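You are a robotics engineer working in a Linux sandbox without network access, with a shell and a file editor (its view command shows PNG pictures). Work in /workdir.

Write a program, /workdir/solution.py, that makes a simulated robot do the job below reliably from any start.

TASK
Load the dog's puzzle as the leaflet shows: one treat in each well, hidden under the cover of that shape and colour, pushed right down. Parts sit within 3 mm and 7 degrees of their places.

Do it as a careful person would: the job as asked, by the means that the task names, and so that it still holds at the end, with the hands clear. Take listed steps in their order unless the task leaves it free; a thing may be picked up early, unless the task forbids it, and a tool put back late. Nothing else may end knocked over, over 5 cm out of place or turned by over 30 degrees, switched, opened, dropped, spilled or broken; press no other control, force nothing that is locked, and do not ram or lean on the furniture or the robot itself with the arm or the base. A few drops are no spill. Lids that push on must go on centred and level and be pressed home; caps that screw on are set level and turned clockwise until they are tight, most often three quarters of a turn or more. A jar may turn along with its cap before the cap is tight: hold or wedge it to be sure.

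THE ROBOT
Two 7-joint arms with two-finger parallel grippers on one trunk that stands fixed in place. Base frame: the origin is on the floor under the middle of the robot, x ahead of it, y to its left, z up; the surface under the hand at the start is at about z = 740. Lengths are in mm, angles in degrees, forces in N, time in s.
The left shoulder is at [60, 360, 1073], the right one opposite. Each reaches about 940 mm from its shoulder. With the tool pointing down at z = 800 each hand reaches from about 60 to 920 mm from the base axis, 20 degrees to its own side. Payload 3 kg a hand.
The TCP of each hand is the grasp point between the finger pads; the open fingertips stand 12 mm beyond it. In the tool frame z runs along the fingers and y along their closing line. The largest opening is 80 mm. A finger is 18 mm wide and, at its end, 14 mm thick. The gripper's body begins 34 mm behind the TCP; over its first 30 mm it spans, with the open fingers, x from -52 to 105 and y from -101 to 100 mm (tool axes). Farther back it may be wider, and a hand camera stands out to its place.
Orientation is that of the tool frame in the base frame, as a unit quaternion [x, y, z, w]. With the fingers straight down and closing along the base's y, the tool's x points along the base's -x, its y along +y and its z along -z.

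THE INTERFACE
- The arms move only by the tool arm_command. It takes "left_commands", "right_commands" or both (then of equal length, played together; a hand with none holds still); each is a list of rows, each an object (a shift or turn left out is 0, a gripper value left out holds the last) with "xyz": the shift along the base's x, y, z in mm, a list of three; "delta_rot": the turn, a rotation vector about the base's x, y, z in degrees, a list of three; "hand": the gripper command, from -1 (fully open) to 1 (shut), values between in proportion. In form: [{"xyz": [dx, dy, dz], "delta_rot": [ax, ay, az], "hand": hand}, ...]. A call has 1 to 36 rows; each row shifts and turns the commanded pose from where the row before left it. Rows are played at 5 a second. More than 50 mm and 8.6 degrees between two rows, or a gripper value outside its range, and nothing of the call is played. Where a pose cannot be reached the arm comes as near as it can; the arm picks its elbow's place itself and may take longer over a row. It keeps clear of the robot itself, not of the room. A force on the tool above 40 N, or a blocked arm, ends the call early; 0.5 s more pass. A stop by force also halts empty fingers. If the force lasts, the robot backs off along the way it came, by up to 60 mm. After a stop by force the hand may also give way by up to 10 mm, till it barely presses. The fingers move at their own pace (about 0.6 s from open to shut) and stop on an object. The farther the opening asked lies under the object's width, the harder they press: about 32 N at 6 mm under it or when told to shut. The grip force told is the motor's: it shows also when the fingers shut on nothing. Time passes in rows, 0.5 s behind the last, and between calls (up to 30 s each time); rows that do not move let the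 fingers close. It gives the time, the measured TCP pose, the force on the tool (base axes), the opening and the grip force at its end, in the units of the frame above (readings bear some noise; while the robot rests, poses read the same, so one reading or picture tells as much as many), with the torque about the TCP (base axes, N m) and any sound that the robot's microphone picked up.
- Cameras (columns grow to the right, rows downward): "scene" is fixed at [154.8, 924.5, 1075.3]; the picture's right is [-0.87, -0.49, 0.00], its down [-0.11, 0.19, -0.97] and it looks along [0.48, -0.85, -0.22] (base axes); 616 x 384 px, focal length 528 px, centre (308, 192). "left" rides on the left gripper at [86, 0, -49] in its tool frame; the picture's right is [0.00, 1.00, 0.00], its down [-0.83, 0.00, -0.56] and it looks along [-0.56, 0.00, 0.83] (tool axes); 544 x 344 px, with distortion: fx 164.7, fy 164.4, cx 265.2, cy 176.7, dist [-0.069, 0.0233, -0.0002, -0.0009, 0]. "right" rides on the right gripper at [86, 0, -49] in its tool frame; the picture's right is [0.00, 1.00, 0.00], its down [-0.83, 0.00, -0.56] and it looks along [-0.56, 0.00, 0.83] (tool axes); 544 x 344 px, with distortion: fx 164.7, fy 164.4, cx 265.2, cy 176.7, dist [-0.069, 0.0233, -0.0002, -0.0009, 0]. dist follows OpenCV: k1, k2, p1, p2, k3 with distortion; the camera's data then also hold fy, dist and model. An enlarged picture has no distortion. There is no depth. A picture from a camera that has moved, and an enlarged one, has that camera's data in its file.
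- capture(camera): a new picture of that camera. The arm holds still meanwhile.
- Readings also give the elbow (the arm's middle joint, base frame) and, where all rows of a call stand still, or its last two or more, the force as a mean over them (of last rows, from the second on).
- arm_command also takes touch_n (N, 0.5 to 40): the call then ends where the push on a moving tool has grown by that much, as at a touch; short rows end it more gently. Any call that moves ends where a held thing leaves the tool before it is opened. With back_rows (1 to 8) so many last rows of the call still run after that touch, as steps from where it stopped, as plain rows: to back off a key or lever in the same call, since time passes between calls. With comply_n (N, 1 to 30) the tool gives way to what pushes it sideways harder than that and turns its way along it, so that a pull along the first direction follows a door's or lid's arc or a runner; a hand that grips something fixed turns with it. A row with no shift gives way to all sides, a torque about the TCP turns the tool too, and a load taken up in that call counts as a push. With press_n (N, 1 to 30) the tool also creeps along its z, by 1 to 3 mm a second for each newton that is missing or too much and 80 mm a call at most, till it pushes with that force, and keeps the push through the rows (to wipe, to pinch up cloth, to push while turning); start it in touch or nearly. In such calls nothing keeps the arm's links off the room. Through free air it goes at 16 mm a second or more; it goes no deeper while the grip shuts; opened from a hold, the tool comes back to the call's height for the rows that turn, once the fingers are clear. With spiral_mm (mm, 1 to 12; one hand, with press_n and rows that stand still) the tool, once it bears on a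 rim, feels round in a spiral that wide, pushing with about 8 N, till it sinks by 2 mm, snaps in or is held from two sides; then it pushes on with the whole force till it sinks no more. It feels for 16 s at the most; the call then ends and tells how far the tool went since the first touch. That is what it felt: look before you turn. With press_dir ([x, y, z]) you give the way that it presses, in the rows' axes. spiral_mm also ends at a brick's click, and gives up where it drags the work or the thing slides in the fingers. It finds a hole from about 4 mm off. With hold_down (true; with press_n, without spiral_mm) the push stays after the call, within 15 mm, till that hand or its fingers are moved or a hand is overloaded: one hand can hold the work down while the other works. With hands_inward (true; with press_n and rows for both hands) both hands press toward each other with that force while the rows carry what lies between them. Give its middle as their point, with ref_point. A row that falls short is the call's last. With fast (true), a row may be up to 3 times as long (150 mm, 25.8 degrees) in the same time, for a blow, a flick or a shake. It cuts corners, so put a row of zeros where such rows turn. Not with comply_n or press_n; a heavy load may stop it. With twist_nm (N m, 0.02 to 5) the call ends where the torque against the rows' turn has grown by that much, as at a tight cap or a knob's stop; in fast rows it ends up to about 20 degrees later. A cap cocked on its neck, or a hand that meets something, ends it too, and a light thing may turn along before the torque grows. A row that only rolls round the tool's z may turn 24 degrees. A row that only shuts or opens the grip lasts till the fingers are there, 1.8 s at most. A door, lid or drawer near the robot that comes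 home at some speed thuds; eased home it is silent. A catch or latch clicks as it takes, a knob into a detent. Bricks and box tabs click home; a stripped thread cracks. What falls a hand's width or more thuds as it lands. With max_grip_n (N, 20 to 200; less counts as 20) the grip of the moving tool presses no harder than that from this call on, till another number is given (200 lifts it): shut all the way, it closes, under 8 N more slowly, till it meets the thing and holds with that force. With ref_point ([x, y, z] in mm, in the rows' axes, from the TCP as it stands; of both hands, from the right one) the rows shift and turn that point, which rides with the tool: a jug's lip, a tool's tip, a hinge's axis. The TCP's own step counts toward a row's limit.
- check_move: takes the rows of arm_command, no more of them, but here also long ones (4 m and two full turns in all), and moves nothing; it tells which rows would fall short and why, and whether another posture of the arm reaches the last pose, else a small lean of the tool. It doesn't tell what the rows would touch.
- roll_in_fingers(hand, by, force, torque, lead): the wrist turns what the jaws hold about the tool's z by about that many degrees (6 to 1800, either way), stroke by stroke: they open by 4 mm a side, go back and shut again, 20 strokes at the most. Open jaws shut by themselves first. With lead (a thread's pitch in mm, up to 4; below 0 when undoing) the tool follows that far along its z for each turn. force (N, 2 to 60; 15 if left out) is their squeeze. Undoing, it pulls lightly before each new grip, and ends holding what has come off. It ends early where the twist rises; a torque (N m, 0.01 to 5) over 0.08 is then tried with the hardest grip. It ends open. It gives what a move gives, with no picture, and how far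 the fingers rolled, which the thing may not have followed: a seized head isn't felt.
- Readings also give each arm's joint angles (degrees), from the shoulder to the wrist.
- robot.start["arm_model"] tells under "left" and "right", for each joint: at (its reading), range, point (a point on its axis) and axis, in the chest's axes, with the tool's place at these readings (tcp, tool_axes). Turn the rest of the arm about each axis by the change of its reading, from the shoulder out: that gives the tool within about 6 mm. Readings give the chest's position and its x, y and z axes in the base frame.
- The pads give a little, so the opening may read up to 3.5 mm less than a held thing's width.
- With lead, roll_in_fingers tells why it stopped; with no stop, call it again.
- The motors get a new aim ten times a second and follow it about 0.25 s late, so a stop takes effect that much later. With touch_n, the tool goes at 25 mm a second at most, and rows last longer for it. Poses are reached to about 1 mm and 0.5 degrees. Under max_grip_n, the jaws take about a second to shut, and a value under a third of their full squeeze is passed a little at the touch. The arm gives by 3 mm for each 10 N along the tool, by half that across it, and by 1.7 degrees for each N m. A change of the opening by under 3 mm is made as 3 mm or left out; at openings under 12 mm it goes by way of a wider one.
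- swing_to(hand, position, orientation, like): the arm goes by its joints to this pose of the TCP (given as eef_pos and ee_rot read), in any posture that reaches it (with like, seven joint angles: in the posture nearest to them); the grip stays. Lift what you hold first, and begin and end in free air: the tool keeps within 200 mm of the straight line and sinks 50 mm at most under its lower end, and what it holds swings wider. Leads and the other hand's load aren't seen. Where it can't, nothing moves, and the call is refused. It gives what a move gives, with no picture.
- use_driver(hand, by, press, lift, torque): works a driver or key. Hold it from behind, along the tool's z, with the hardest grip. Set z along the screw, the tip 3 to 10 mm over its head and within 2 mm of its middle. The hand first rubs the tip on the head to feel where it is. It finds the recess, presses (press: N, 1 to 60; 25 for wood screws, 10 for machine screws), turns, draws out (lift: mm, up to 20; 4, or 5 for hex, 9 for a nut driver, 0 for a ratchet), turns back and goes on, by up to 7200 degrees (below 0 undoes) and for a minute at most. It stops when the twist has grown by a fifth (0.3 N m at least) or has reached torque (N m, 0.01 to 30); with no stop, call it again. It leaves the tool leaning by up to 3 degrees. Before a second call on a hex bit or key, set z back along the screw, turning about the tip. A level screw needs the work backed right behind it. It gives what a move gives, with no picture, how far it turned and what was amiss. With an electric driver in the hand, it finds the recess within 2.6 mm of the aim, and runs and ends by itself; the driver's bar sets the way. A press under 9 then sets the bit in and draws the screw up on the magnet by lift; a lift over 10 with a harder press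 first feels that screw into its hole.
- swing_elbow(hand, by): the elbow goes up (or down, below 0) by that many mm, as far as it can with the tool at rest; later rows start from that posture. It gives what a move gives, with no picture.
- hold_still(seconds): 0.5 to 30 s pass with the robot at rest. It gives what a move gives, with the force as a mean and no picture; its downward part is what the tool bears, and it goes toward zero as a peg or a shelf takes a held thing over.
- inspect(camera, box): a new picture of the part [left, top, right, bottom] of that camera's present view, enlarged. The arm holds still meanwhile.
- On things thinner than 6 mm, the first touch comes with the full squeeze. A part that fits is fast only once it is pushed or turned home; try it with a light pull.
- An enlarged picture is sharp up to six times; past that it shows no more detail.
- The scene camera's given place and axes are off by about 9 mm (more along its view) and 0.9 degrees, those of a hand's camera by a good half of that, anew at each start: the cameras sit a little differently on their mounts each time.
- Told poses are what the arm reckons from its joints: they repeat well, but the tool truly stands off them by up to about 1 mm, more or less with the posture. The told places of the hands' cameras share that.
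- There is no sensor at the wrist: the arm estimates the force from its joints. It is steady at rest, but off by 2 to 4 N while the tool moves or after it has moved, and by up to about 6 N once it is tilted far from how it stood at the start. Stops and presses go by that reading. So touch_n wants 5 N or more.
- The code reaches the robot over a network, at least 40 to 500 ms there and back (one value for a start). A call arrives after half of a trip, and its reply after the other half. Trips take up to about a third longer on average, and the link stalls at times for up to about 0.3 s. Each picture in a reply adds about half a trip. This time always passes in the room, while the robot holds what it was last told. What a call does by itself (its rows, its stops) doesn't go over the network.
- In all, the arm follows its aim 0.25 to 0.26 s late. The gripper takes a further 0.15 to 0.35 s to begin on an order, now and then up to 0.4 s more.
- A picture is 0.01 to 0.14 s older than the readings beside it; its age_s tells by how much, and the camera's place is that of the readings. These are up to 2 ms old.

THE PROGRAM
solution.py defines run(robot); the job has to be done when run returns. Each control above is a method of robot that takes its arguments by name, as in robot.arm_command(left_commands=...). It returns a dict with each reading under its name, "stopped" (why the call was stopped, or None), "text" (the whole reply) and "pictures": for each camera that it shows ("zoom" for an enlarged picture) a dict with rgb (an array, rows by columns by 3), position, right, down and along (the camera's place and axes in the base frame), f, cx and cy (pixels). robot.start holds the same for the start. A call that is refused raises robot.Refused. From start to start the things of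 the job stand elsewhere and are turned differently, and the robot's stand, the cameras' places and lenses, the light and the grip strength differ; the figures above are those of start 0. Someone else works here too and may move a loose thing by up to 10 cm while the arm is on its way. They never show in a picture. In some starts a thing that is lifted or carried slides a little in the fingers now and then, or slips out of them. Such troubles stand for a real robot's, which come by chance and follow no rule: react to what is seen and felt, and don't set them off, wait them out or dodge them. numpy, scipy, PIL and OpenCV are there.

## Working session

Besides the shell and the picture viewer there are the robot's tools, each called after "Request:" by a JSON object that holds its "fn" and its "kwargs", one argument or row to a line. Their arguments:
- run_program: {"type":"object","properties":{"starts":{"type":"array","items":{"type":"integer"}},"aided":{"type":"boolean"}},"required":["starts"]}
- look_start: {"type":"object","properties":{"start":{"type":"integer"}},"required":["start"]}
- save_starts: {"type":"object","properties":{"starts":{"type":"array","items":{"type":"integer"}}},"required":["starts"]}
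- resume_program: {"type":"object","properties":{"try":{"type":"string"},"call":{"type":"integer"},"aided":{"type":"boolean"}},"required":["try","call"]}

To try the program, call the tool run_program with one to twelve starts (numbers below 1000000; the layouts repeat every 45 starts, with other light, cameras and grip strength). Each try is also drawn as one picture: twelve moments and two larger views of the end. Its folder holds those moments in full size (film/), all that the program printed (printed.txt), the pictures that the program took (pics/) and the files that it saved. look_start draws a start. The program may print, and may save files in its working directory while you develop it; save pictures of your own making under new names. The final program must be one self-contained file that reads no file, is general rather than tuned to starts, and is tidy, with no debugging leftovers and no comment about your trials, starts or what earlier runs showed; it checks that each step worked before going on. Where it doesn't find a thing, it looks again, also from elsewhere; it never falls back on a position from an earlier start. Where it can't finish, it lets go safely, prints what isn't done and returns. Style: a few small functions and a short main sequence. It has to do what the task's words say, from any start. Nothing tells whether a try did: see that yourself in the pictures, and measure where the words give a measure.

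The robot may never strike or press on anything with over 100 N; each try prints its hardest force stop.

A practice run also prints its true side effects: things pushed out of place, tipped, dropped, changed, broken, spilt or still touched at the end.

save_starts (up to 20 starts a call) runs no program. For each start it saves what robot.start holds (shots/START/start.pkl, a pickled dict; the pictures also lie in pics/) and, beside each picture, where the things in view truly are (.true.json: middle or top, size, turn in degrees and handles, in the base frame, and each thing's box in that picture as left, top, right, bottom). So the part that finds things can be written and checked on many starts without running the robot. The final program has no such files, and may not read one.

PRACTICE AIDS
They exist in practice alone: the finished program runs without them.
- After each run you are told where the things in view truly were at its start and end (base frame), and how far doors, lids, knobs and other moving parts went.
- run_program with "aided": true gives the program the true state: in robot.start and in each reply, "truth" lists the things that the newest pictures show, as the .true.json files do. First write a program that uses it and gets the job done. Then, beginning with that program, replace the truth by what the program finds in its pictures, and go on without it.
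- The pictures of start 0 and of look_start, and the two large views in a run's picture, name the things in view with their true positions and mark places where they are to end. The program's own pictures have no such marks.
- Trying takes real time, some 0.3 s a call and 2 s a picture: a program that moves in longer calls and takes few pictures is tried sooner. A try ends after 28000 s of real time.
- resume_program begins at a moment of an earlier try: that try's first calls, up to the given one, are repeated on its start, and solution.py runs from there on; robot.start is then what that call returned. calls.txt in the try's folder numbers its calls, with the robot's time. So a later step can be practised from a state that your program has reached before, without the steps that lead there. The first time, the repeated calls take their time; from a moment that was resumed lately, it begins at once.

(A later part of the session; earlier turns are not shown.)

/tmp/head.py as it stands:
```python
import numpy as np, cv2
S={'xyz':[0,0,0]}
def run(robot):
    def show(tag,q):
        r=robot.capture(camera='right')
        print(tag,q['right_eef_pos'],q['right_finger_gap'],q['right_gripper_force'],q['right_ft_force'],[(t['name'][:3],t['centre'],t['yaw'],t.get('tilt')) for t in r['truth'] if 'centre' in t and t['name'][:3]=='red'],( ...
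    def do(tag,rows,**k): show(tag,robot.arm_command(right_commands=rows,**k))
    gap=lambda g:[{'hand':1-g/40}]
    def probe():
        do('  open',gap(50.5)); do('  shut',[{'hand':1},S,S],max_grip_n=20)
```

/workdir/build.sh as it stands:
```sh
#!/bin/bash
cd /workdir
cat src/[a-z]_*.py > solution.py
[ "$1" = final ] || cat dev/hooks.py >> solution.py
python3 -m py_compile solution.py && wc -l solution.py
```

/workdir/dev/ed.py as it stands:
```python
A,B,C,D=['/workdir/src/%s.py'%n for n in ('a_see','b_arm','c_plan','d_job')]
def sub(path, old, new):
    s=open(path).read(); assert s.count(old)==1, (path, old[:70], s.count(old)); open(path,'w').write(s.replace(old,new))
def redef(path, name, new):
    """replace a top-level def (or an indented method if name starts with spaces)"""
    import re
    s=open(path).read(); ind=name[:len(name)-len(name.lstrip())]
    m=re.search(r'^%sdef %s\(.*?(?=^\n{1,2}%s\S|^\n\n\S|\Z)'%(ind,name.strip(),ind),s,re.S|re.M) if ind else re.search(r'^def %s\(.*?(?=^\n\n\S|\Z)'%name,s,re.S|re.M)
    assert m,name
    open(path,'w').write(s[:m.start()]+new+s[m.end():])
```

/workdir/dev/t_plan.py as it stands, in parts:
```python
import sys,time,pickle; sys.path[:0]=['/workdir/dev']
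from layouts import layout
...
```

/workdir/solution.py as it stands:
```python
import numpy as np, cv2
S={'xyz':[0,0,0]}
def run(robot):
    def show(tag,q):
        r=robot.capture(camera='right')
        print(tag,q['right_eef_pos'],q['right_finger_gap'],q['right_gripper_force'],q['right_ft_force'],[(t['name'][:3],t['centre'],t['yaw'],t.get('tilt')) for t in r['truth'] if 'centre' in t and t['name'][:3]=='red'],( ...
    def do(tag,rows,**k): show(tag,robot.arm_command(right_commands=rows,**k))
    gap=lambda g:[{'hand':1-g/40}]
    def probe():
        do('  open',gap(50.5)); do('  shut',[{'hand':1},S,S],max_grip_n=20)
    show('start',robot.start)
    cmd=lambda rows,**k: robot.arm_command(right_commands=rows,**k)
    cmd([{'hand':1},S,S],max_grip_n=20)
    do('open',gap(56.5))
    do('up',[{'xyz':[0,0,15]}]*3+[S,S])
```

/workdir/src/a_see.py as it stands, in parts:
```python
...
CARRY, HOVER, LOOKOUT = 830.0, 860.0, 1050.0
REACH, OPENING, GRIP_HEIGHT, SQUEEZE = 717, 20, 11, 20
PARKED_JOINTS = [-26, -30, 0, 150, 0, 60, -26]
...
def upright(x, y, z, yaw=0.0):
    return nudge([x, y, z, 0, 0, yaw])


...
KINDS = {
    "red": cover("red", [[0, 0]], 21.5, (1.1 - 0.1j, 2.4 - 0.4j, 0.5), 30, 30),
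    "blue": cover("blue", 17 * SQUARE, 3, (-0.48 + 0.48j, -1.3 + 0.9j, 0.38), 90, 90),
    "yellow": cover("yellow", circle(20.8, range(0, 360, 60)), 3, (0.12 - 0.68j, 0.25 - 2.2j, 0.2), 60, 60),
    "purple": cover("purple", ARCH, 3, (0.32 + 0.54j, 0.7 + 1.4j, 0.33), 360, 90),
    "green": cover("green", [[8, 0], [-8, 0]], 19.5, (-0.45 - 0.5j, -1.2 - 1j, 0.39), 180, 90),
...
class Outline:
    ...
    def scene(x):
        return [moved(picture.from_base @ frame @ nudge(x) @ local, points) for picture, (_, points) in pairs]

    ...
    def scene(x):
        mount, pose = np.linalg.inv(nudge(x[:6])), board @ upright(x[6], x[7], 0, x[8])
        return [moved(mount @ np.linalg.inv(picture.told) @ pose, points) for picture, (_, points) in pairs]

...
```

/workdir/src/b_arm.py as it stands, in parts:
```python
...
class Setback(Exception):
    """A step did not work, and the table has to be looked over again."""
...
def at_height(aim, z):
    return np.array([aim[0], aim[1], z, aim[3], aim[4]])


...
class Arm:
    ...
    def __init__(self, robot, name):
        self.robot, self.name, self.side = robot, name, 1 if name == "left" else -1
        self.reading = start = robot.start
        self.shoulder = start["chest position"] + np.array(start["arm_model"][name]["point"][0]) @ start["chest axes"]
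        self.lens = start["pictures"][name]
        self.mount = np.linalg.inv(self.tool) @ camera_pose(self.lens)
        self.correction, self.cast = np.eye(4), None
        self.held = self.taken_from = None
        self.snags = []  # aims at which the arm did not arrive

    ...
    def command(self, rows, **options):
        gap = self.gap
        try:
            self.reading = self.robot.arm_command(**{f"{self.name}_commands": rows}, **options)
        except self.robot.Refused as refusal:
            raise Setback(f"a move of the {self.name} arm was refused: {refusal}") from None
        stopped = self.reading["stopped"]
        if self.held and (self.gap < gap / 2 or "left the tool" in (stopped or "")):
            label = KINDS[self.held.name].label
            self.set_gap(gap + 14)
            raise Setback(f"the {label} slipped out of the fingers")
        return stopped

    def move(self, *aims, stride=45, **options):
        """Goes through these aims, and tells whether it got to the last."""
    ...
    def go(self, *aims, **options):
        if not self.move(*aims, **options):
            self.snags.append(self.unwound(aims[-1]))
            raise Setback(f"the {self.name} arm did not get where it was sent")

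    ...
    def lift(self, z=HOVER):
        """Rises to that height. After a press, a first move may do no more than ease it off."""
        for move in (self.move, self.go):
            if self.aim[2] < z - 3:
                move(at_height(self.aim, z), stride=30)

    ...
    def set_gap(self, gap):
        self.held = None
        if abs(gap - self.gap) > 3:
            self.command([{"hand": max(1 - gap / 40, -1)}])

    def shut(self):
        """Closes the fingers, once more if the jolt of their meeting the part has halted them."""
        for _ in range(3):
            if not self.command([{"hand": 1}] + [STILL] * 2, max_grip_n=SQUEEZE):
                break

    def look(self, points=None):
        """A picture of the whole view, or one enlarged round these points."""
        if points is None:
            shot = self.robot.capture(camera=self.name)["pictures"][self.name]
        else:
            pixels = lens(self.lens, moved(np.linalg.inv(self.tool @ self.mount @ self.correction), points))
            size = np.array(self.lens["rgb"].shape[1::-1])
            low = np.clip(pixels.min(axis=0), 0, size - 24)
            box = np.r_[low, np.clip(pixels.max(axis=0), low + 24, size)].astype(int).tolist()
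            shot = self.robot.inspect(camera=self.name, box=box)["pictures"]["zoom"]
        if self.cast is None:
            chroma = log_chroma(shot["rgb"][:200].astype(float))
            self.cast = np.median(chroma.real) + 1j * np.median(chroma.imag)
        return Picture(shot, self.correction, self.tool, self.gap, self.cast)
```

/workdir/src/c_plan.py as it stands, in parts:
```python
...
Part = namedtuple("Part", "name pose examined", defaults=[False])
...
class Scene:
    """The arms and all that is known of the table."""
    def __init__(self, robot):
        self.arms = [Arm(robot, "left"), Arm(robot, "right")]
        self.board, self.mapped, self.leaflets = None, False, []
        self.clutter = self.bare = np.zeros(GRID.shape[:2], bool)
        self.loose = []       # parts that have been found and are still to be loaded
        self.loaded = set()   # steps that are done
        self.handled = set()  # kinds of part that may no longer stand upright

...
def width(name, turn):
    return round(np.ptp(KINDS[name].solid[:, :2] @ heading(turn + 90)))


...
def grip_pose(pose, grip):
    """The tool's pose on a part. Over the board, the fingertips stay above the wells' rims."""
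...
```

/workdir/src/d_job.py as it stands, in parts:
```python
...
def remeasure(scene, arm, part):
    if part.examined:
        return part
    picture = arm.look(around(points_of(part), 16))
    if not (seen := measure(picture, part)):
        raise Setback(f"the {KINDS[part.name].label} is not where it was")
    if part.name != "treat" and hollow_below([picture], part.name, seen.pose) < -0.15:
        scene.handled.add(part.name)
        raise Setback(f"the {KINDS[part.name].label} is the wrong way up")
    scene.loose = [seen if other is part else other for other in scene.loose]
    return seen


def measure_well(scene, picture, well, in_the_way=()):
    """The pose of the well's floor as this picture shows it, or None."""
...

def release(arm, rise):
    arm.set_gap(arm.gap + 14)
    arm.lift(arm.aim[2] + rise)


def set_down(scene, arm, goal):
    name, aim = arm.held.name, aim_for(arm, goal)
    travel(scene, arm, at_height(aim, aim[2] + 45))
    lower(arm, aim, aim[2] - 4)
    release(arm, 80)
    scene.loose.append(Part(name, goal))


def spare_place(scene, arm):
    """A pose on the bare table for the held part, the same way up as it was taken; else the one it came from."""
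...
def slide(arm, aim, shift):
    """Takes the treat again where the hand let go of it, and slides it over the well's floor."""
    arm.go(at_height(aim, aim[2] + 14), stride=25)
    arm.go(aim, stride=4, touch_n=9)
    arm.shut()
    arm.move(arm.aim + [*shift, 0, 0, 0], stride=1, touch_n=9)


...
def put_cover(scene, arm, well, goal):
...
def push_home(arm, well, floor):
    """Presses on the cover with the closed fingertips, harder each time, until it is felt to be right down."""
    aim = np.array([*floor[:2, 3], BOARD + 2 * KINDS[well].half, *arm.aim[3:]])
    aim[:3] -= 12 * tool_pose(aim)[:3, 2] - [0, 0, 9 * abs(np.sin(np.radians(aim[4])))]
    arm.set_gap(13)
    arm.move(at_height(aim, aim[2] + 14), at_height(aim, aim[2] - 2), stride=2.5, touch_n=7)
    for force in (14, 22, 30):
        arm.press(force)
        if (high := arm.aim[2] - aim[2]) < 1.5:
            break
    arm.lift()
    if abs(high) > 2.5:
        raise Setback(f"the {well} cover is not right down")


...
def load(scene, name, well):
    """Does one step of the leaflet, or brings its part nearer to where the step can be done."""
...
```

```bash
cd /workdir && cat > /tmp/scan.py <<'E'
import numpy as np
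S={'xyz':[0,0,0]}
def run(robot):
    cmd=lambda rows,**k: robot.arm_command(right_commands=rows,**k)
    red=lambda:[t for t in robot.capture(camera='right')['truth'] if t['name'][:3]=='red'][0]
    z=yaw=x=0; out=[]
    for Z,YAW,X in TRIALS:
        cmd([{'xyz':[0,(X-x)/3,(Z-z)/3],'delta_rot':[0,0,(YAW-yaw)/3]}]*3+[S,S]); z,yaw,x=Z,YAW,X
        q=cmd([{'hand':1},S,S],max_grip_n=20); cmd([{'hand':1-60/40}]); t=red()
        d=t['centre'][0]-q['right_eef_pos'][0]
        out.append('%.1f/%g/%g:%.1f,%d'%(q['right_eef_pos'][2]-759,YAW,X,q['right_finger_gap'],t['yaw']))
        if abs(d)>5: out.append('CLING %.0f'%d); break
    print(' '.join(out))
E
(cat /tmp/scan.py; echo "TRIALS=[(z,0,0) for z in (7,6,5,4,3,2.5,2,1.5,1,.5,-8,-7,-6,-5,-4,-3,-2.5,-2,-1.5,-1,-.5,0,0,0)]") > solution.py
```

```text
(no output)
```

Request:
{"fn": "resume_program", "kwargs": {
  "try": "020_start30",
  "call": 187,
  "aided": true
}}

```text
start 30: the program ran to its end; ended at 372 s after 96 calls; force stops 0; side effects: none; picture: runs/028_start30/film.png
truly, at the start (base frame, mm): puzzle board middle [579.0, 229.0, 759.0], turned 8.0 degrees; dog treat middle [499.0, 473.0, 753.0], turned -73.0 degrees; red round cover middle [705.0, -54.0, 759.0], turned -137.0 degrees; dog treat middle [522.0, 427.0, 753.0], turned -70.0 degrees; blue square cover middle [909.0, 93.0, 759.0], turned -84.0 degrees; dog treat middle [557.0, 503.0, 753.0], turned -56.0 degrees; yellow hexagonal cover middle [566.0, 44.0, 759.0], turned -64.0 degrees; dog treat middle [580.0, 456.0, 753.0], turned -61.0 degrees; green oval cover middle [545.0, -80.0, 759.0], turned 129.0 degrees; dog treat middle [627.0, 509.0, 753.0], turned -73.0 degrees; purple arched cover middle [680.0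, 43.0, 759.0], turned -57.0 degrees; feeder cover middle [620.0, -205.0, 754.0], turned -90.0 degrees; ant moat middle [765.0, -195.0, 753.0], turned -90.0 degrees; hanger rod middle [765.0, -290.0, 795.0], turned 90.0 degrees; treat plate middle [568.0, 479.0, 746.0], turned -63.0 degrees; nectar dish middle [640.0, -430.0, 774.0], turned -90.0 degrees
truly, at the end (base frame, mm): puzzle board middle [579.0, 229.0, 759.0], turned 8.0 degrees; dog treat middle [636.0, 196.0, 779.0], turned -82.0 degrees; red round cover middle [648.0, -31.0, 759.0], turned -138.0 degrees; dog treat middle [480.0, 256.0, 779.0], turned -82.0 degrees; blue square cover middle [909.0, 93.0, 759.0], turned -84.0 degrees; dog treat middle [533.0, 181.0, 779.0], turned -83.0 degrees; yellow hexagonal cover middle [566.0, 44.0, 759.0], turned -64.0 degrees; dog treat middle [573.0, 270.0, 779.0], turned -82.0 degrees; green oval cover middle [545.0, -80.0, 759.0], turned 129.0 degrees; dog treat middle [668.0, 283.0, 779.0], turned -83.0 degrees; purple arched cover middle [680.0, 43.0, 759.0], turned -57.0 degrees; feeder cover middle [620.0, -205.0, 754.0], turned -90.0 degrees; hanger rod middle [765.0, -290.0, 795.0], turned 90.0 degrees; treat plate middle [568.0, 479.0, 746.0], turned -63.0 degrees; nectar dish middle [640.0, -430.0, 774.0], turned -90.0 degrees
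15.9/0/0:42.5,-138 14.9/0/0:42.5,-138 13.7/0/0:42.5,-138 12.8/0/0:42.5,-138 11.7/0/0:42.5,-137 11.8/0/0:42.5,-138 10.6/0/0:42.9,-138 10.3/0/0:42.9,-138 9.5/0/0:42.9,-138 8.4/0/0:42.9,-138 0.1/0/0:42.9,-138 0.9/0/0:42.9,-138 2.3/0/0:42.9,-138 3.2/0/0:42.9,-138 3.9/0/0:42.9,-138 4.7/0/0:42.9,-138 5.6/0/0:42.9,-138 5.8/0/0:42.9,-138 6.8/0/0:42.9,-138 7.6/0/0:42.9,-138 7.6/0/0:42.9,-138 8.9/0/0:42.9,-138 8.9/0/0:42.9,-138 8.9/0/0:42.9,-138
```

```bash
cd /workdir && cat /tmp/head.py - > solution.py <<'E'
    cmd=lambda rows,**k: robot.arm_command(right_commands=rows,**k)
    cmd([{'hand':1},S,S],max_grip_n=20)
    do('open',gap(56.5))
    ax=np.array([np.cos(np.radians(176.7)),np.sin(np.radians(176.7)),0])
    P=dict(press_n=15,press_dir=[0,0,-1])
    do('lean+',[S]*3+[{'delta_rot':(ax*5).tolist()}]*3+[S,S],**P)
    do('lean+',[{'delta_rot':(ax*5).tolist()}]*3+[S,S],**P)
    do('back',[{'delta_rot':(-ax*5).tolist()}]*6+[S,S],**P)
    do('up',[{'xyz':[0,0,15]}]*3+[S,S])
E
```

```text
(no output)
```

Request:
{"fn": "resume_program", "kwargs": {
  "try": "020_start30",
  "call": 187,
  "aided": true
}}

```text
start 30: the program ran to its end; ended at 268 s after 11 calls; force stops 0; side effects: none; picture: runs/029_start30/film.png
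truly, at the start (base frame, mm): puzzle board middle [579.0, 229.0, 759.0], turned 8.0 degrees; dog treat middle [499.0, 473.0, 753.0], turned -73.0 degrees; red round cover middle [705.0, -54.0, 759.0], turned -137.0 degrees; dog treat middle [522.0, 427.0, 753.0], turned -70.0 degrees; blue square cover middle [909.0, 93.0, 759.0], turned -84.0 degrees; dog treat middle [557.0, 503.0, 753.0], turned -56.0 degrees; yellow hexagonal cover middle [566.0, 44.0, 759.0], turned -64.0 degrees; dog treat middle [580.0, 456.0, 753.0], turned -61.0 degrees; green oval cover middle [545.0, -80.0, 759.0], turned 129.0 degrees; dog treat middle [627.0, 509.0, 753.0], turned -73.0 degrees; purple arched cover middle [680.0, 43.0, 759.0], turned -57.0 degrees; feeder cover middle [620.0, -205.0, 754.0], turned -90.0 degrees; ant moat middle [765.0, -195.0, 753.0], turned -90.0 degrees; hanger rod middle [765.0, -290.0, 795.0], turned 90.0 degrees; treat plate middle [568.0, 479.0, 746.0], turned -63.0 degrees; nectar dish middle [640.0, -430.0, 774.0], turned -90.0 degrees
truly, at the end (base frame, mm): puzzle board middle [579.0, 229.0, 759.0], turned 8.0 degrees; dog treat middle [636.0, 196.0, 779.0], turned -82.0 degrees; red round cover middle [645.0, -38.0, 759.0], turned -158.0 degrees; dog treat middle [480.0, 256.0, 779.0], turned -82.0 degrees; blue square cover middle [909.0, 93.0, 759.0], turned -84.0 degrees; dog treat middle [533.0, 181.0, 779.0], turned -83.0 degrees; yellow hexagonal cover middle [566.0, 44.0, 759.0], turned -64.0 degrees; dog treat middle [573.0, 270.0, 779.0], turned -82.0 degrees; green oval cover middle [545.0, -80.0, 759.0], turned 129.0 degrees; dog treat middle [668.0, 283.0, 779.0], turned -83.0 degrees; purple arched cover middle [680.0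, 41.0, 759.0], turned -57.0 degrees; feeder cover middle [620.0, -205.0, 754.0], turned -90.0 degrees; treat plate middle [568.0, 479.0, 746.0], turned -63.0 degrees; nectar dish middle [640.0, -430.0, 774.0], turned -90.0 degrees
open [648.3, -29.4, 767.5] 56.6 0.0 [0.0, 0.1, -1.7] [('red', [655.0, -32.0, 760.0], -138.0, 2)] 
lean+ [649.4, -29.0, 759.6] 56.9 1.2 [2.0, 0.4, 7.9] [('red', [653.0, -29.0, 768.0], -136.0, 40)] 
lean+ [651.2, -26.6, 762.0] 56.6 0.0 [0.9, 0.9, 13.1] [('red', [654.0, -26.0, 768.0], -146.0, 41)] 
back [650.4, -32.8, 751.9] 56.9 0.6 [-3.2, -10.4, 13.3] [('red', [645.0, -38.0, 759.0], -158.0, 0)] 
up [648.4, -29.6, 789.4] 56.6 0.0 [0.2, 1.4, -0.4] [('red', [645.0, -38.0, 759.0], -158.0, 0)]
```

```bash
cd /workdir && grep -n "held\|taken_from" src/*.py | cut -c1-170
```

```text
src/b_arm.py:34:        self.held = self.taken_from = None
src/b_arm.py:78:        if self.held and (self.gap < gap / 2 or "left the tool" in (stopped or "")):
src/b_arm.py:79:            label = KINDS[self.held.name].label
src/b_arm.py:123:        self.held = None
src/c_plan.py:233:    body = np.vstack([hand_points(round(arm.gap)), block((-28, 28), (-28, 28), (0, 35 if arm.held else 0), 12)])
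src/c_plan.py:236:        ends = [at_height(stop, max(z, start[2]) if arm.held else max(z, stop[2], HOVER)) for stop in (start, end)]
src/c_plan.py:242:    if arm.held:
src/c_plan.py:246:    arm.go(*stops, end, stride=35 if arm.held else 45)
src/c_plan.py:260:        if other is not arm or (arm.contorted and not arm.held):
src/d_job.py:239:    arm.held, arm.taken_from = Part(part.name, np.linalg.inv(grip_pose(part.pose, route.grip)) @ part.pose), part.pose
src/d_job.py:245:    return Part(arm.held.name, arm.tool @ arm.held.pose)
src/d_job.py:249:    """The aim that brings the held part to the goal."""
src/d_job.py:250:    aim = aim_of(goal @ np.linalg.inv(arm.held.pose))
src/d_job.py:251:    aim[:3] += (goal - tool_pose(aim) @ arm.held.pose)[:3, 3]
src/d_job.py:256:    """Goes down over the aim to that height, or until the held part touches."""
src/d_job.py:267:    name, aim = arm.held.name, aim_for(arm, goal)
src/d_job.py:275:    """A pose on the bare table for the held part, the same way up as it was taken; else the one it came from."""
src/d_job.py:276:    planner, rest = Planner(scene, in_hand(arm)), arm.taken_from.copy()
src/d_job.py:277:    rest[:3, 3] = 0, 0, TABLE - (KINDS[arm.held.name].solid @ rest[2, :3]).min()
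src/d_job.py:280:    return goals[np.argmin(strains)] if np.isfinite(strains).any() else arm.taken_from
src/d_job.py:284:    """Carries the held part over its well and measures both. Returns the picture, the well's floor and the aim."""
src/d_job.py:285:    name, aim = arm.held.name, aim_for(arm, goal)
src/d_job.py:290:    arm.held = Part(name, np.linalg.inv(arm.tool) @ seen.pose)
src/d_job.py:371:        if arm.held:
```

```bash
cd /workdir && cat > /tmp/e.py <<'E'
import sys,re; sys.path[:0]=['/workdir/dev']
from ed import *
sub(B,"        self.held = self.taken_from = None\n","        self.held = self.taken_from = None  # the part last gripped, in the tool frame, and its pose before\n        self.holding = self.clinging = False\n")
sub(B,"if self.held and (self.gap","if self.holding and (self.gap")
sub(B,'''            label = KINDS[self.held.name].label
            self.set_gap(gap + 14)
            raise Setback(f"the {label} slipped out of the fingers")''','''            self.set_gap(gap + 14)
            raise Setback(f"the {KINDS[self.held.name].label} slipped out of the fingers")''')
sub(B,"        self.held = None\n        if abs","        self.holding = False\n        if abs")
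sub(B,'''    def look(self, points=None):''','''    def check_empty(self):
        """Closes the fingers in free air, to feel whether a part has clung to one of them."""
        self.set_gap(CLOSED)
        self.holding = self.clinging = self.gap > CLOSED + 3
        if self.clinging:
            raise Setback(f"the {KINDS[self.held.name].label} clings to a finger")

    def look(self, points=None):''')
sub(A,"REACH, OPENING, GRIP_HEIGHT, SQUEEZE = 717, 20, 11, 20","REACH, OPENING, CLOSED, GRIP_HEIGHT, SQUEEZE = 717, 20, 13, 11, 20")
s=open(C).read(); s=re.sub(r'arm\.held\b(?!\.)','arm.holding',s); open(C,'w').write(s)
sub(D,'''    scene.handled.add(part.name)
    if abs(arm.gap - width(part.name, route.grip.turn)) > 8:
        arm.set_gap(gap)
        raise Setback(f"the fingers did not get hold of the {KINDS[part.name].label}")
    arm.held, arm.taken_from = Part(part.name, np.linalg.inv(grip_pose(part.pose, route.grip)) @ part.pose), part.pose
''','''    scene.handled.add(part.name)
    arm.held, arm.taken_from = Part(part.name, np.linalg.inv(grip_pose(part.pose, route.grip)) @ part.pose), part.pose
    if abs(arm.gap - width(part.name, route.grip.turn)) > 8:
        arm.set_gap(gap)
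        raise Setback(f"the fingers did not get hold of the {KINDS[part.name].label}")
    arm.holding = True
''')
redef(D,'release','''def release(arm, rise):
    """Lets go and rises. A part that has clung to a finger is first rocked loose on the table."""
    aim, rock = arm.aim, [0, 0, 0, 0, 25]
    arm.set_gap(arm.gap + 14)
    if arm.clinging:
        arm.move(aim + rock, aim - rock, aim, press_n=12, press_dir=[0, 0, -1])
    arm.lift(aim[2] + rise)
    arm.check_empty()
''')
sub(D,'''    arm.go(at_height(aim, aim[2] + 14), stride=25)
    arm.go(aim, stride=4''','''    arm.set_gap(width("treat", 0) + 14)
    arm.go(at_height(aim, aim[2] + 14), stride=25)
    arm.go(aim, stride=4''')
sub(D,"    arm.set_gap(13)\n    arm.move(at_height(aim, aim[2] + 14)","    arm.move(at_height(aim, aim[2] + 14)")
sub(D,'''        if arm.held:
            set_down(scene, arm, spare_place(scene, arm))
            scene.loose.pop()  # it may not be the way up that it was taken for
        arm.lift()
''','''        if arm.holding:
            set_down(scene, arm, spare_place(scene, arm))
            scene.loose.pop()  # it may not be the way up that it was taken for
        arm.lift()
        if arm.held:
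            arm.check_empty()
''')
E
python3 /tmp/e.py && ./build.sh && python3 - <<'E'
import sys
exec(open('/workdir/src/a_see.py').read()+open('/workdir/src/b_arm.py').read()+open('/workdir/src/c_plan.py').read())
print(width('treat',0))
E
grep -h "max_grip" runs/020_start34/log.txt | cut -c1-100 | head -12; grep -A1 "gap 5[0-9]" runs/020_start34/log.txt | grep -c "gap 1[34]"; grep -h -o "gap 1[0-9.]*" runs/019_*/log.txt | sort | uniq -c
```

```text
1346 solution.py
18
  L t111 n3 {'max_grip_n': 20} [589.4 421.8 764.5 -88.2  -0.2] gap 16.6 F [-0.2, -0.6, 0.2] J [-27  
  L t134 n3 {'max_grip_n': 20} [681.5 218.9 792.4 -48.8  -0.5] gap 16.6 F [0.5, -0.5, 1.1] J [ -1  4
  L t154 n3 {'max_grip_n': 20} [524.4 421.1 764.3 -96.2  -0.1] gap 16.6 F [0.2, 0.8, -0.1] J [-26  2
  L t177 n3 {'max_grip_n': 20} [609.6 156.8 793.  -49.   -0.8] gap 16.6 F [0.1, -0.3, 0.3] J [  5  3
  L t198 n3 {'max_grip_n': 20} [654.4 448.  764.1  -9.5   0.3] gap 16.6 F [1.9, -2.6, 2.5] J [-14  3
  L t233 n3 {'max_grip_n': 20} [562.1 161.  793.  -41.8  -0.1] gap 16.6 F [-0.5, 1.4, 1.0] J [  8  2
  L t255 n3 {'max_grip_n': 20} [538.7  93.5 794.5 -48.6  -1.7] gap 16.5 F [0.1, -0.7, 0.8] J [ 13  2
  L t276 n3 {'max_grip_n': 20} [524.1 473.1 765.   -9.6   0.2] gap 16.6 F [1.8, 0.3, 0.7] J [-14  26
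  L t299 n3 {'max_grip_n': 20} [517.4 182.2 795.3 -48.7  -0.4] gap 16.3 F [1.8, 0.1, 0.2] J [  6  23
  L t319 n3 {'max_grip_n': 20} [589.3 473.8 764.4 -82.5   0.2] gap 16.6 F [0.4, 0.6, 0.2] J [-22  32
  R t361 n3 {'max_grip_n': 20} [ 768.  -144.2  768.4   58.6   -0.1] gap 43.0 F [-2.3, -3.3, 0.0] J [
  L t398 n3 {'max_grip_n': 20} [589.  -32.4 768.8 -89.2  -0.3] gap 42.4 F [-0.2, -0.8, 0.6] J [ 20  
0
      4 gap 11.8
      1 gap 12.0
     11 gap 12.5
     35 gap 12.6
     21 gap 12.8
     37 gap 12.9
      1 gap 13.1
      6 gap 13.2
     13 gap 13.3
      6 gap 13.4
     13 gap 13.7
      4 gap 13.9
     11 gap 14.0
      4 gap 14.1
      1 gap 14.3
      1 gap 14.4
      1 gap 14.6
     31 gap 16.6
    149 gap 16.8
      4 gap 19.9
```

```bash
cd /workdir && python3 - <<'E'
import sys,re; sys.path[:0]=['/workdir/dev']
from ed import *
sub(B,"self.gap > CLOSED + 3","self.gap > CLOSED + 2 and self.reading[f\"{self.name}_gripper_force\"] > 5")
E
./build.sh; cat >> solution.py <<'E'

# test: continue from a state with a clinging red cover
_mt = map_table
def map_table(scene):
    _mt(scene)
E
grep -n "plan blue" -A22 runs/020_start34/log.txt | cut -c1-200 | sed -n 1,26p
```

```text
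1346 solution.py
266: plan blue [873.5 -23.7 759.  -29.    0. ] right (90, 30, 8, -20, 0) goal [424.   0. 759. -60.   0.] cost 31.6
267-  L t430 n16  [ 380.1  519.7 1049.5   -0.1   -0.1] gap 12.8 F [4.0, -0.1, -1.1] J [-27 -33   0 154   0  59 -27] 
268-  R t436 n20  [867.2 -28.7 860.2  40.7  30. ] gap 57.0 F [-0.5, -1.3, 0.8] J [ 14  68  13  52  -1  32 -24] 
269-   fit remeasure measure blue [873.5 -23.7 759.  -29.    0. ] d [ 0.9 -0.4  0.6  0.7 -0. ] match 0.98 pic 64
270-  R t439 n5  [868.8 -29.9 816.2  41.9  30. ] gap 57.0 F [0.8, -2.7, -0.2] J [ 14  75  14  47  -1  32 -26] 
271-  R t442 n8 {'touch_n': 9} [868.1 -29.3 770.8  41.6  30.3] gap 57.0 F [-0.5, -2.7, -1.3] J [ 16  84  14  37  -1  32 -27] 
272-   fit remeasure measure blue [874.4 -24.1 759.6 -28.4   0. ] d [ 2.8  1.5 -0.5 -6.9  0. ] match 0.73 pic 65
273-  R t444 n4 {'touch_n': 9} [870.7 -27.2 770.   34.9  29.8] gap 57.0 F [-0.6, -2.4, -1.0] J [ 18  86  10  33  -1  33 -18] 
274-  R t446 n3 {'max_grip_n': 20} [870.6 -27.2 769.7  34.9  29.8] gap 40.4 F [-0.6, -2.4, -1.0] J [ 18  86  10  33  -1  33 -18] 
275-set_down [424.   0. 759. -60.   0.]
276-  R t448 n5  [870.6 -27.2 830.   34.8  29.8] gap 40.4 F [1.0, -1.4, -1.2] J [ 17  73  10  48  -1  31 -17] 
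277-  R t452 n17  [416.3  -3.9 815.2  30.1  30. ] gap 40.4 F [-0.4, -2.9, -1.4] J [ 64  26 -11 149  19 -23   5] 
278-lower (array([417.1,  -4. , 770. ,  30. ,  30. ]), np.float64(766.0))
279-  R t454 n5  [417.5  -3.8 791.5  30.1  30. ] gap 40.4 F [0.8, -3.4, -0.3] J [ 61  30  -9 147  17 -26   7] 
280-  R t459 n20 {'touch_n': 6} [417.1  -3.7 770.   29.6  30. ] gap 40.4 F [-0.2, -2.8, 1.0] J [ 60  34  -8 146  17 -28   8] stopped in row 19 (right hand): the force on the tool changed by as much as
281-  R t460 n1  [417.1  -3.7 770.   29.6  30. ] gap 54.3 F [0.0, -2.7, 0.4] J [ 60  34  -8 146  17 -28   8] 
282-  R t462 n5  [416.6  -3.4 849.8  29.6  30. ] gap 54.3 F [0.0, -2.3, 0.1] J [ 70  20 -16 150  25 -18   0] 
283-load ('blue', 'blue')
284: plan blue [424.   0. 759. -60.   0.] left (0, 0, 0, 0, 0) goal [611.5 154.7 789.  -49.    0. ] cost 8.5
285-  R t469 n17  [ 380.6 -519.3 1050.3    0.2    0.2] gap 54.3 F [-0.2, -2.6, -1.3] J [ 111   42 -141  152   28   65  -50] 
286-STRAIGHTEN right [-29. -33.   3. 154.   2.  59. -28.]
287-  L t480 n17  [424.2  -0.1 860.  -59.9   0.1] gap 12.8 F [0.0, -0.6, 0.4] J [ 13  17  30 135 -17  31  -3] 
288-  L t482 n1  [424.3   0.  860.  -59.9   0.1] gap 59.8 F [-0.1, -0.5, 0.6] J [ 13  17  30 135 -17  31  -3] 
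289-   fit remeasure measure blue [424.   0. 759. -60.   0.] d [ 8.1  5.4  0.9 -1.3  0. ] match 1.00 pic 66
290: plan blue [432.1   5.4 759.9 -61.3   0. ] left (0, 0, 0, 0, 0) goal [611.5 154.7 789.  -49.    0. ] cost 8.5
291-  L t486 n5  [431.4   5.  859.8 -61.3   0.1] gap 59.8 F [0.2, -1.8, 0.7] J [ 12  18  30 134 -17  31  -6] 
```

```bash
cd /workdir && ./build.sh && cat > dev/t_cling.py <<'E'

_si2 = Scene.__init__
def _pre(self, robot):
    robot.start.setdefault("arm_model", _S0["arm_model"]); robot.start["pictures"] = _S0["pictures"]
    now = dict(robot.start); robot.start = _S0
    _si2(self, robot)
    d = _pickle.load(open("/workdir/runs/020_start30/shots.pkl", "rb"))
    self.board, self.leaflets, self.bare, self.clutter, self.mapped = d["board"], d["leaflets"], d["bare"], d["clutter"], True
    for arm in self.arms:
        s = [s for s in d["shots"] if s["arm"] == arm.name][-1]; arm.correction, arm.cast, arm.reading = s["correction"], s["cast"], now
    self.loaded = set(STEPS[:5]); self.handled = {"treat", "red"}
    self.loose = [Part("blue", upright(907.7, 92, 759, 6.3)), Part("yellow", upright(566, 44, 759, -4)), Part("green", upright(545, -80, 759, 129)), Part("purple", upright(680, 43, 759, -57))]
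Scene.__init__ = _pre
_rec = recover; _first = [True]
def recover(scene, name):
    if not _first[0]: return _rec(scene, name)
    _first[0] = False
    arm = scene.arms[1]; arm.shut(); pose = upright(647.3, -29.4, 757, -3.8)
    arm.held, arm.taken_from, arm.holding = Part("red", np.linalg.inv(arm.tool) @ pose), pose, True
    put_cover(scene, arm, "red", upright(481, 256.9, 789, 7.5)); scene.loaded.add(("red", "red"))
E
python3 - <<'E'
import pickle
s=pickle.load(open('/workdir/shots/30/start.pkl','rb')); print(s.keys())
E
(echo; echo '_S0 = _pickle.load(open("/workdir/shots/30/start.pkl", "rb"))'; cat dev/t_cling.py) >> solution.py
```

```text
1346 solution.py
dict_keys(['stopped', 'text', 'clock', 'left_eef_pos', 'left_ee_rot', 'left_ft_force', 'left_wrist_torque', 'left_finger_gap', 'left_gripper_force', 'left_joint angles', 'left_elbow', 'right_eef_pos', 'right_ee_rot', 'right_ft_force', 'right_wrist_torque', 'right_finger_gap', 'right_gripper_force', 'right_joint angles', 'right_elbow', 'chest position', 'chest axes', 'pictures', 'arm_model'])
```

Request:
{"fn": "resume_program", "kwargs": {
  "try": "020_start30",
  "call": 187
}}

```text
start 30: the program ran to its end; ended at 650 s after 218 calls; force stops 0; side effects: none; picture: runs/030_start30/film.png
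truly, at the start (base frame, mm): puzzle board middle [579.0, 229.0, 759.0], turned 8.0 degrees; dog treat middle [499.0, 473.0, 753.0], turned -73.0 degrees; red round cover middle [705.0, -54.0, 759.0], turned -137.0 degrees; dog treat middle [522.0, 427.0, 753.0], turned -70.0 degrees; blue square cover middle [909.0, 93.0, 759.0], turned -84.0 degrees; dog treat middle [557.0, 503.0, 753.0], turned -56.0 degrees; yellow hexagonal cover middle [566.0, 44.0, 759.0], turned -64.0 degrees; dog treat middle [580.0, 456.0, 753.0], turned -61.0 degrees; green oval cover middle [545.0, -80.0, 759.0], turned 129.0 degrees; dog treat middle [627.0, 509.0, 753.0], turned -73.0 degrees; purple arched cover middle [680.0, 43.0, 759.0], turned -57.0 degrees; feeder cover middle [620.0, -205.0, 754.0], turned -90.0 degrees; ant moat middle [765.0, -195.0, 753.0], turned -90.0 degrees; hanger rod middle [765.0, -290.0, 795.0], turned 90.0 degrees; treat plate middle [568.0, 479.0, 746.0], turned -63.0 degrees; nectar dish middle [640.0, -430.0, 774.0], turned -90.0 degrees
truly, at the end (base frame, mm): puzzle board middle [580.0, 228.0, 759.0], turned 8.0 degrees; red round cover middle [480.0, 255.0, 789.0], turned -112.0 degrees; blue square cover middle [575.0, 267.0, 789.0], turned -82.0 degrees; dog treat middle [534.0, 181.0, 779.0], turned -83.0 degrees; yellow hexagonal cover middle [668.0, 281.0, 789.0], turned -51.0 degrees; green oval cover middle [535.0, 179.0, 789.0], turned -172.0 degrees; dog treat middle [669.0, 283.0, 779.0], turned -83.0 degrees; purple arched cover middle [638.0, 195.0, 789.0], turned 7.0 degrees; treat plate middle [568.0, 479.0, 746.0], turned -63.0 degrees; feeder flower middle [535.0, -665.0, 746.0], turned -67.0 degrees; feeder flower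 middle [605.0, -595.0, 746.0], turned -21.0 degrees; feeder flower middle [535.0, -735.0, 746.0], turned -44.0 degrees; nectar dish middle [640.0, -430.0, 774.0], turned -90.0 degrees
Looking again: the red cover clings to a finger.
Looking again: the yellow cover slipped out of the fingers.
```

```bash
cd /workdir && grep -v "wide\|fit look_into\|fit misfit" runs/030_start30/log.txt | cut -c1-190 | sed -n '8,30p'; echo ...; grep "^load\|plan\|SETBACK\|sits.*False\|fallen\|slide" runs/030_start30/log.txt | cut -c1-170; grep -A16 -m1 "plan blue" runs/030_start30/log.txt | cut -c1-190
```

```text
  R t267 n9  [478.9 256.  820.6  98.1   1.1] gap 42.5 F [-1.1, 1.1, -0.2] J [ 43  54  18  75 -17  52 -34] 
  R t271 n17 {'touch_n': 6} [479.1 256.7 798.2  98.1   1.1] gap 42.5 F [-0.3, -1.4, -0.2] J [ 43  57  17  74 -18  51 -34] 
  R t272 n1  [478.5 256.7 799.   98.1   0.8] gap 56.6 F [-3.0, 3.2, -1.5] J [ 43  57  18  74 -18  52 -34] 
  R t274 n4  [479.4 255.8 832.8  98.1   0.6] gap 56.6 F [-0.9, 0.4, -2.2] J [ 43  53  18  75 -17  54 -34] 
  R t275 n1  [479.4 255.8 832.5  98.1   0.6] gap 42.9 F [-1.0, 0.4, -2.0] J [ 43  53  18  75 -17  54 -34] 
SETBACK the red cover clings to a finger pic 1
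recover red
set_down [430.  -45.  759.   -3.8   0. ]
  R t278 n13  [430.  -44.5 814.   86.3   0.8] gap 42.9 F [-1.3, 0.5, 0.0] J [ 21  19  17 140 -14  21 -36] 
lower (array([430.1, -45.2, 769. ,  86.6,   0.7]), np.float64(765.0))
  R t280 n5  [429.4 -45.1 791.   86.8   0.5] gap 42.9 F [0.4, 1.2, -1.1] J [ 23  23  15 139 -17  19 -34] 
  R t284 n20 {'touch_n': 6} [430.1 -44.7 767.7  86.8   0.5] gap 42.9 F [0.5, -2.1, 0.5] J [ 25  27  13 138 -19  17 -33] stopped in row 19 (right hand): the force on the tool changed by as mu
  R t285 n1  [430.1 -44.7 767.7  86.8   0.4] gap 56.9 F [0.6, -2.0, -0.1] J [ 25  27  13 138 -19  17 -33] 
  R t289 n18 {'press_n': 12, 'press_dir': [0, 0, -1]} [431.1 -44.8 752.2  86.7   0.5] gap 56.6 F [0.6, -2.0, 11.8] J [ 29  29   9 137 -16  15 -35] 
  R t291 n6  [429.8 -45.1 843.4  86.7   0.5] gap 56.9 F [-1.9, -0.1, -0.7] J [ 23  14  16 140  -8  26 -40] 
  R t292 n3  [430.1 -45.  847.6  86.7   0.5] gap 56.9 F [-1.5, -0.8, -1.4] J [ 23  14  17 140  -8  26 -41] 
  R t295 n1  [430.1 -45.  847.7  86.7   0.5] gap 11.7 F [-1.5, -0.8, -1.4] J [ 23  14  17 140  -8  26 -41] 
  R t296 n3  [429.9 -45.  859.8  86.7   0.5] gap 11.7 F [-1.2, 1.0, -0.4] J [ 22  12  17 140  -7  28 -42] 
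find_parts 
  R t301 n17  [ 379.8 -519.5 1049.9    0.     0.1] gap 11.7 F [1.3, 1.5, -0.3] J [-18 -33  -8 154  -5  59 -22] 
  L t304 n9  [ 470.1  329.4 1049.8   -0.    -0.1] gap 62.8 F [-0.8, 1.4, 2.0] J [  2 -22   2 145   1  57   4] 
  L t308 n9  [ 379.8  520.3 1050.1    0.     0. ] gap 62.8 F [0.4, 0.2, -1.3] J [-11 -34 -15 154 -10  60 -18] 
  R t313 n17  [364.8   4.8 865.2 -44.3   0.1] gap 11.7 F [-1.0, -1.3, -1.7] J [  3  14  45 142 -19  30 108] 
...
SETBACK the red cover clings to a finger pic 1
   fallen red [421. -51. 759.   0.   0.] -> [424.2 -43.1 758.6 -98.1   6.5] match 0.60 pics [3, 4, 5, 6]
load ('red', 'red')
 plan red [424.2 -43.1 758.6 -98.1   6.5] right (180, 0, 0, 0, 0) goal [481.  256.9 789.  -82.5   0. ] cost 10.2
load ('blue', 'blue')
 plan blue [907.7  92.  759.    6.3   0. ] left (180, -55, 13, 20, -9) goal [421.  45. 759.  30.   0.] cost 46.7
load ('blue', 'blue')
 plan blue [421.  45. 759.  30.   0.] left (270, 0, 0, 0, 0) goal [575.2 269.3 789.    7.5   0. ] cost 8.7
load ('yellow', 'yellow')
 plan yellow [566.  44. 759.  -4.   0.] left (300, 0, 0, 0, 0) goal [669.4 281.7 789.    7.5   0. ] cost 9.0
SETBACK the yellow cover slipped out of the fingers pic 19
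   fallen yellow [640. 183. 789.   0.   0.] -> [637.8 193.7 793.8   2.2  13.5] match 0.84 pics [21, 22, 23, 24]
load ('yellow', 'yellow')
 plan yellow [637.8 193.7 793.8   2.2  13.5] left (240, 0, 0, 0, 0) goal [669.4 281.7 789.    7.5   0. ] cost 13.5
load ('purple', 'purple')
 plan purple [680.  43. 759. -57.   0.] left (270, 0, 0, 0, 0) goal [637.4 195.3 789.    7.5   0. ] cost 8.9
load ('green', 'green')
 plan green [545. -80. 759. 129.   0.] left (180, 0, 0, 0, 0) goal [ 534.3  181.2  789.  -172.5    0. ] cost 8.8
 plan blue [907.7  92.  759.    6.3   0. ] left (180, -55, 13, 20, -9) goal [421.  45. 759.  30.   0.] cost 46.7
  R t391 n22  [ 380.1 -520.8 1050.4    0.3   -0.2] gap 14.4 F [-2.1, 0.8, -1.9] J [  1 -36 -26 153 -17  62 -12] 
  L t399 n34  [ 892.6   92.7  861.3 -153.4  -55. ] gap 62.8 F [1.4, 0.9, 0.4] J [ 24  69  -3  51 -67  40 -83] 
  L t400 n1  [ 892.6   92.7  861.3 -153.4  -55. ] gap 77.6 F [1.3, 0.8, 0.4] J [ 24  69  -3  51 -67  40 -83] 
   fit remeasure measure blue [907.7  92.  759.    6.3   0. ] d [2.8 2.1 1.7 0.2 0. ] match 1.00 pic 13
  L t402 n5  [ 895.    96.6  816.7 -153.5  -55.1] gap 77.6 F [1.5, 0.6, 0.1] J [ 23  76  -4  45 -66  39 -83] 
  L t405 n8 {'touch_n': 9} [ 895.6   96.2  772.  -153.4  -55.1] gap 77.6 F [2.1, 1.8, 1.1] J [ 23  89  -3  28 -63  41 -88] 
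   fit remeasure measure blue [910.5  94.1 760.7   6.5   0. ] d [-0.6 -1.2 -1.1  0.   0. ] match 0.94 pic 14
  L t406 n4 {'touch_n': 9} [ 894.2   94.6  770.7 -153.5  -55.1] gap 77.6 F [1.5, 2.6, 0.3] J [ 23  89  -3  29 -64  41 -87] 
  L t409 n3 {'max_grip_n': 20} [ 894.2   94.7  770.7 -153.5  -55.1] gap 43.3 F [1.7, 2.6, 0.3] J [ 23  89  -3  29 -64  41 -87] 
set_down [421.  45. 759.  30.   0.]
  L t410 n4  [ 893.8   95.1  829.5 -153.5  -54.9] gap 43.3 F [2.4, 1.7, 1.1] J [ 24  74  -4  47 -66  39 -83] 
  L t414 n18  [ 409.7   38.5  815.  -150.1  -55. ] gap 43.3 F [3.2, 0.1, 0.9] J [ 59  24  -2 135 -78  56 -26] 
lower (array([ 409.7,   38.5,  770. , -150. ,  -55. ]), np.float64(766.0))
  L t416 n5  [ 409.7   38.9  792.  -150.   -54.5] gap 43.3 F [0.6, 0.3, 0.6] J [ 59  27  -2 134 -80  55 -22] 
  L t420 n20 {'touch_n': 6} [ 410.1   38.2  770.1 -150.1  -55. ] gap 42.9 F [2.9, 1.8, 2.2] J [ 59  31  -2 132 -80  55 -21] stopped in row 18 (left hand): the force on the tool changed by as
  L t421 n1  [ 410.1   38.2  770.1 -150.1  -55. ] gap 56.9 F [2.9, 2.1, 1.9] J [ 59  31  -2 132 -80  55 -21] 
```

```bash
cd /workdir && cat > dev/t_drop.py <<'E'

import random as _rnd
_cmd2 = Arm.command; _D = [0]; _RNG = [None]
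def _command(self, rows, **o):
    if _RNG[0] is None: _RNG[0] = _rnd.Random(str(self.robot.start["pictures"]["left"]["rgb"].sum()) + SALT)
    r = _RNG[0]
    if self.holding and not o and len(rows) > 8 and sum(abs(x["xyz"][0]) + abs(x["xyz"][1]) for x in rows) > 120 and _D[0] < 4 and r.random() < (0.22 if self.held.name == "treat" else 0.4):
        _D[0] += 1; k = r.randrange(int(len(rows) * .45), len(rows) - 1)
        rows = [dict(x) for x in rows[:k + 3]]; rows[k]["hand"] = 1 - (self.gap + 14) / 40
        self.holding = False; _cmd2(self, rows + [STILL] * 4)
        raise Setback(f"TEST drop {self.held.name}")
    return _cmd2(self, rows, **o)
Arm.command = _command
E
./build.sh; (echo 'SALT="a"'; cat dev/t_drop.py) >> solution.py
```

```text
1346 solution.py
```

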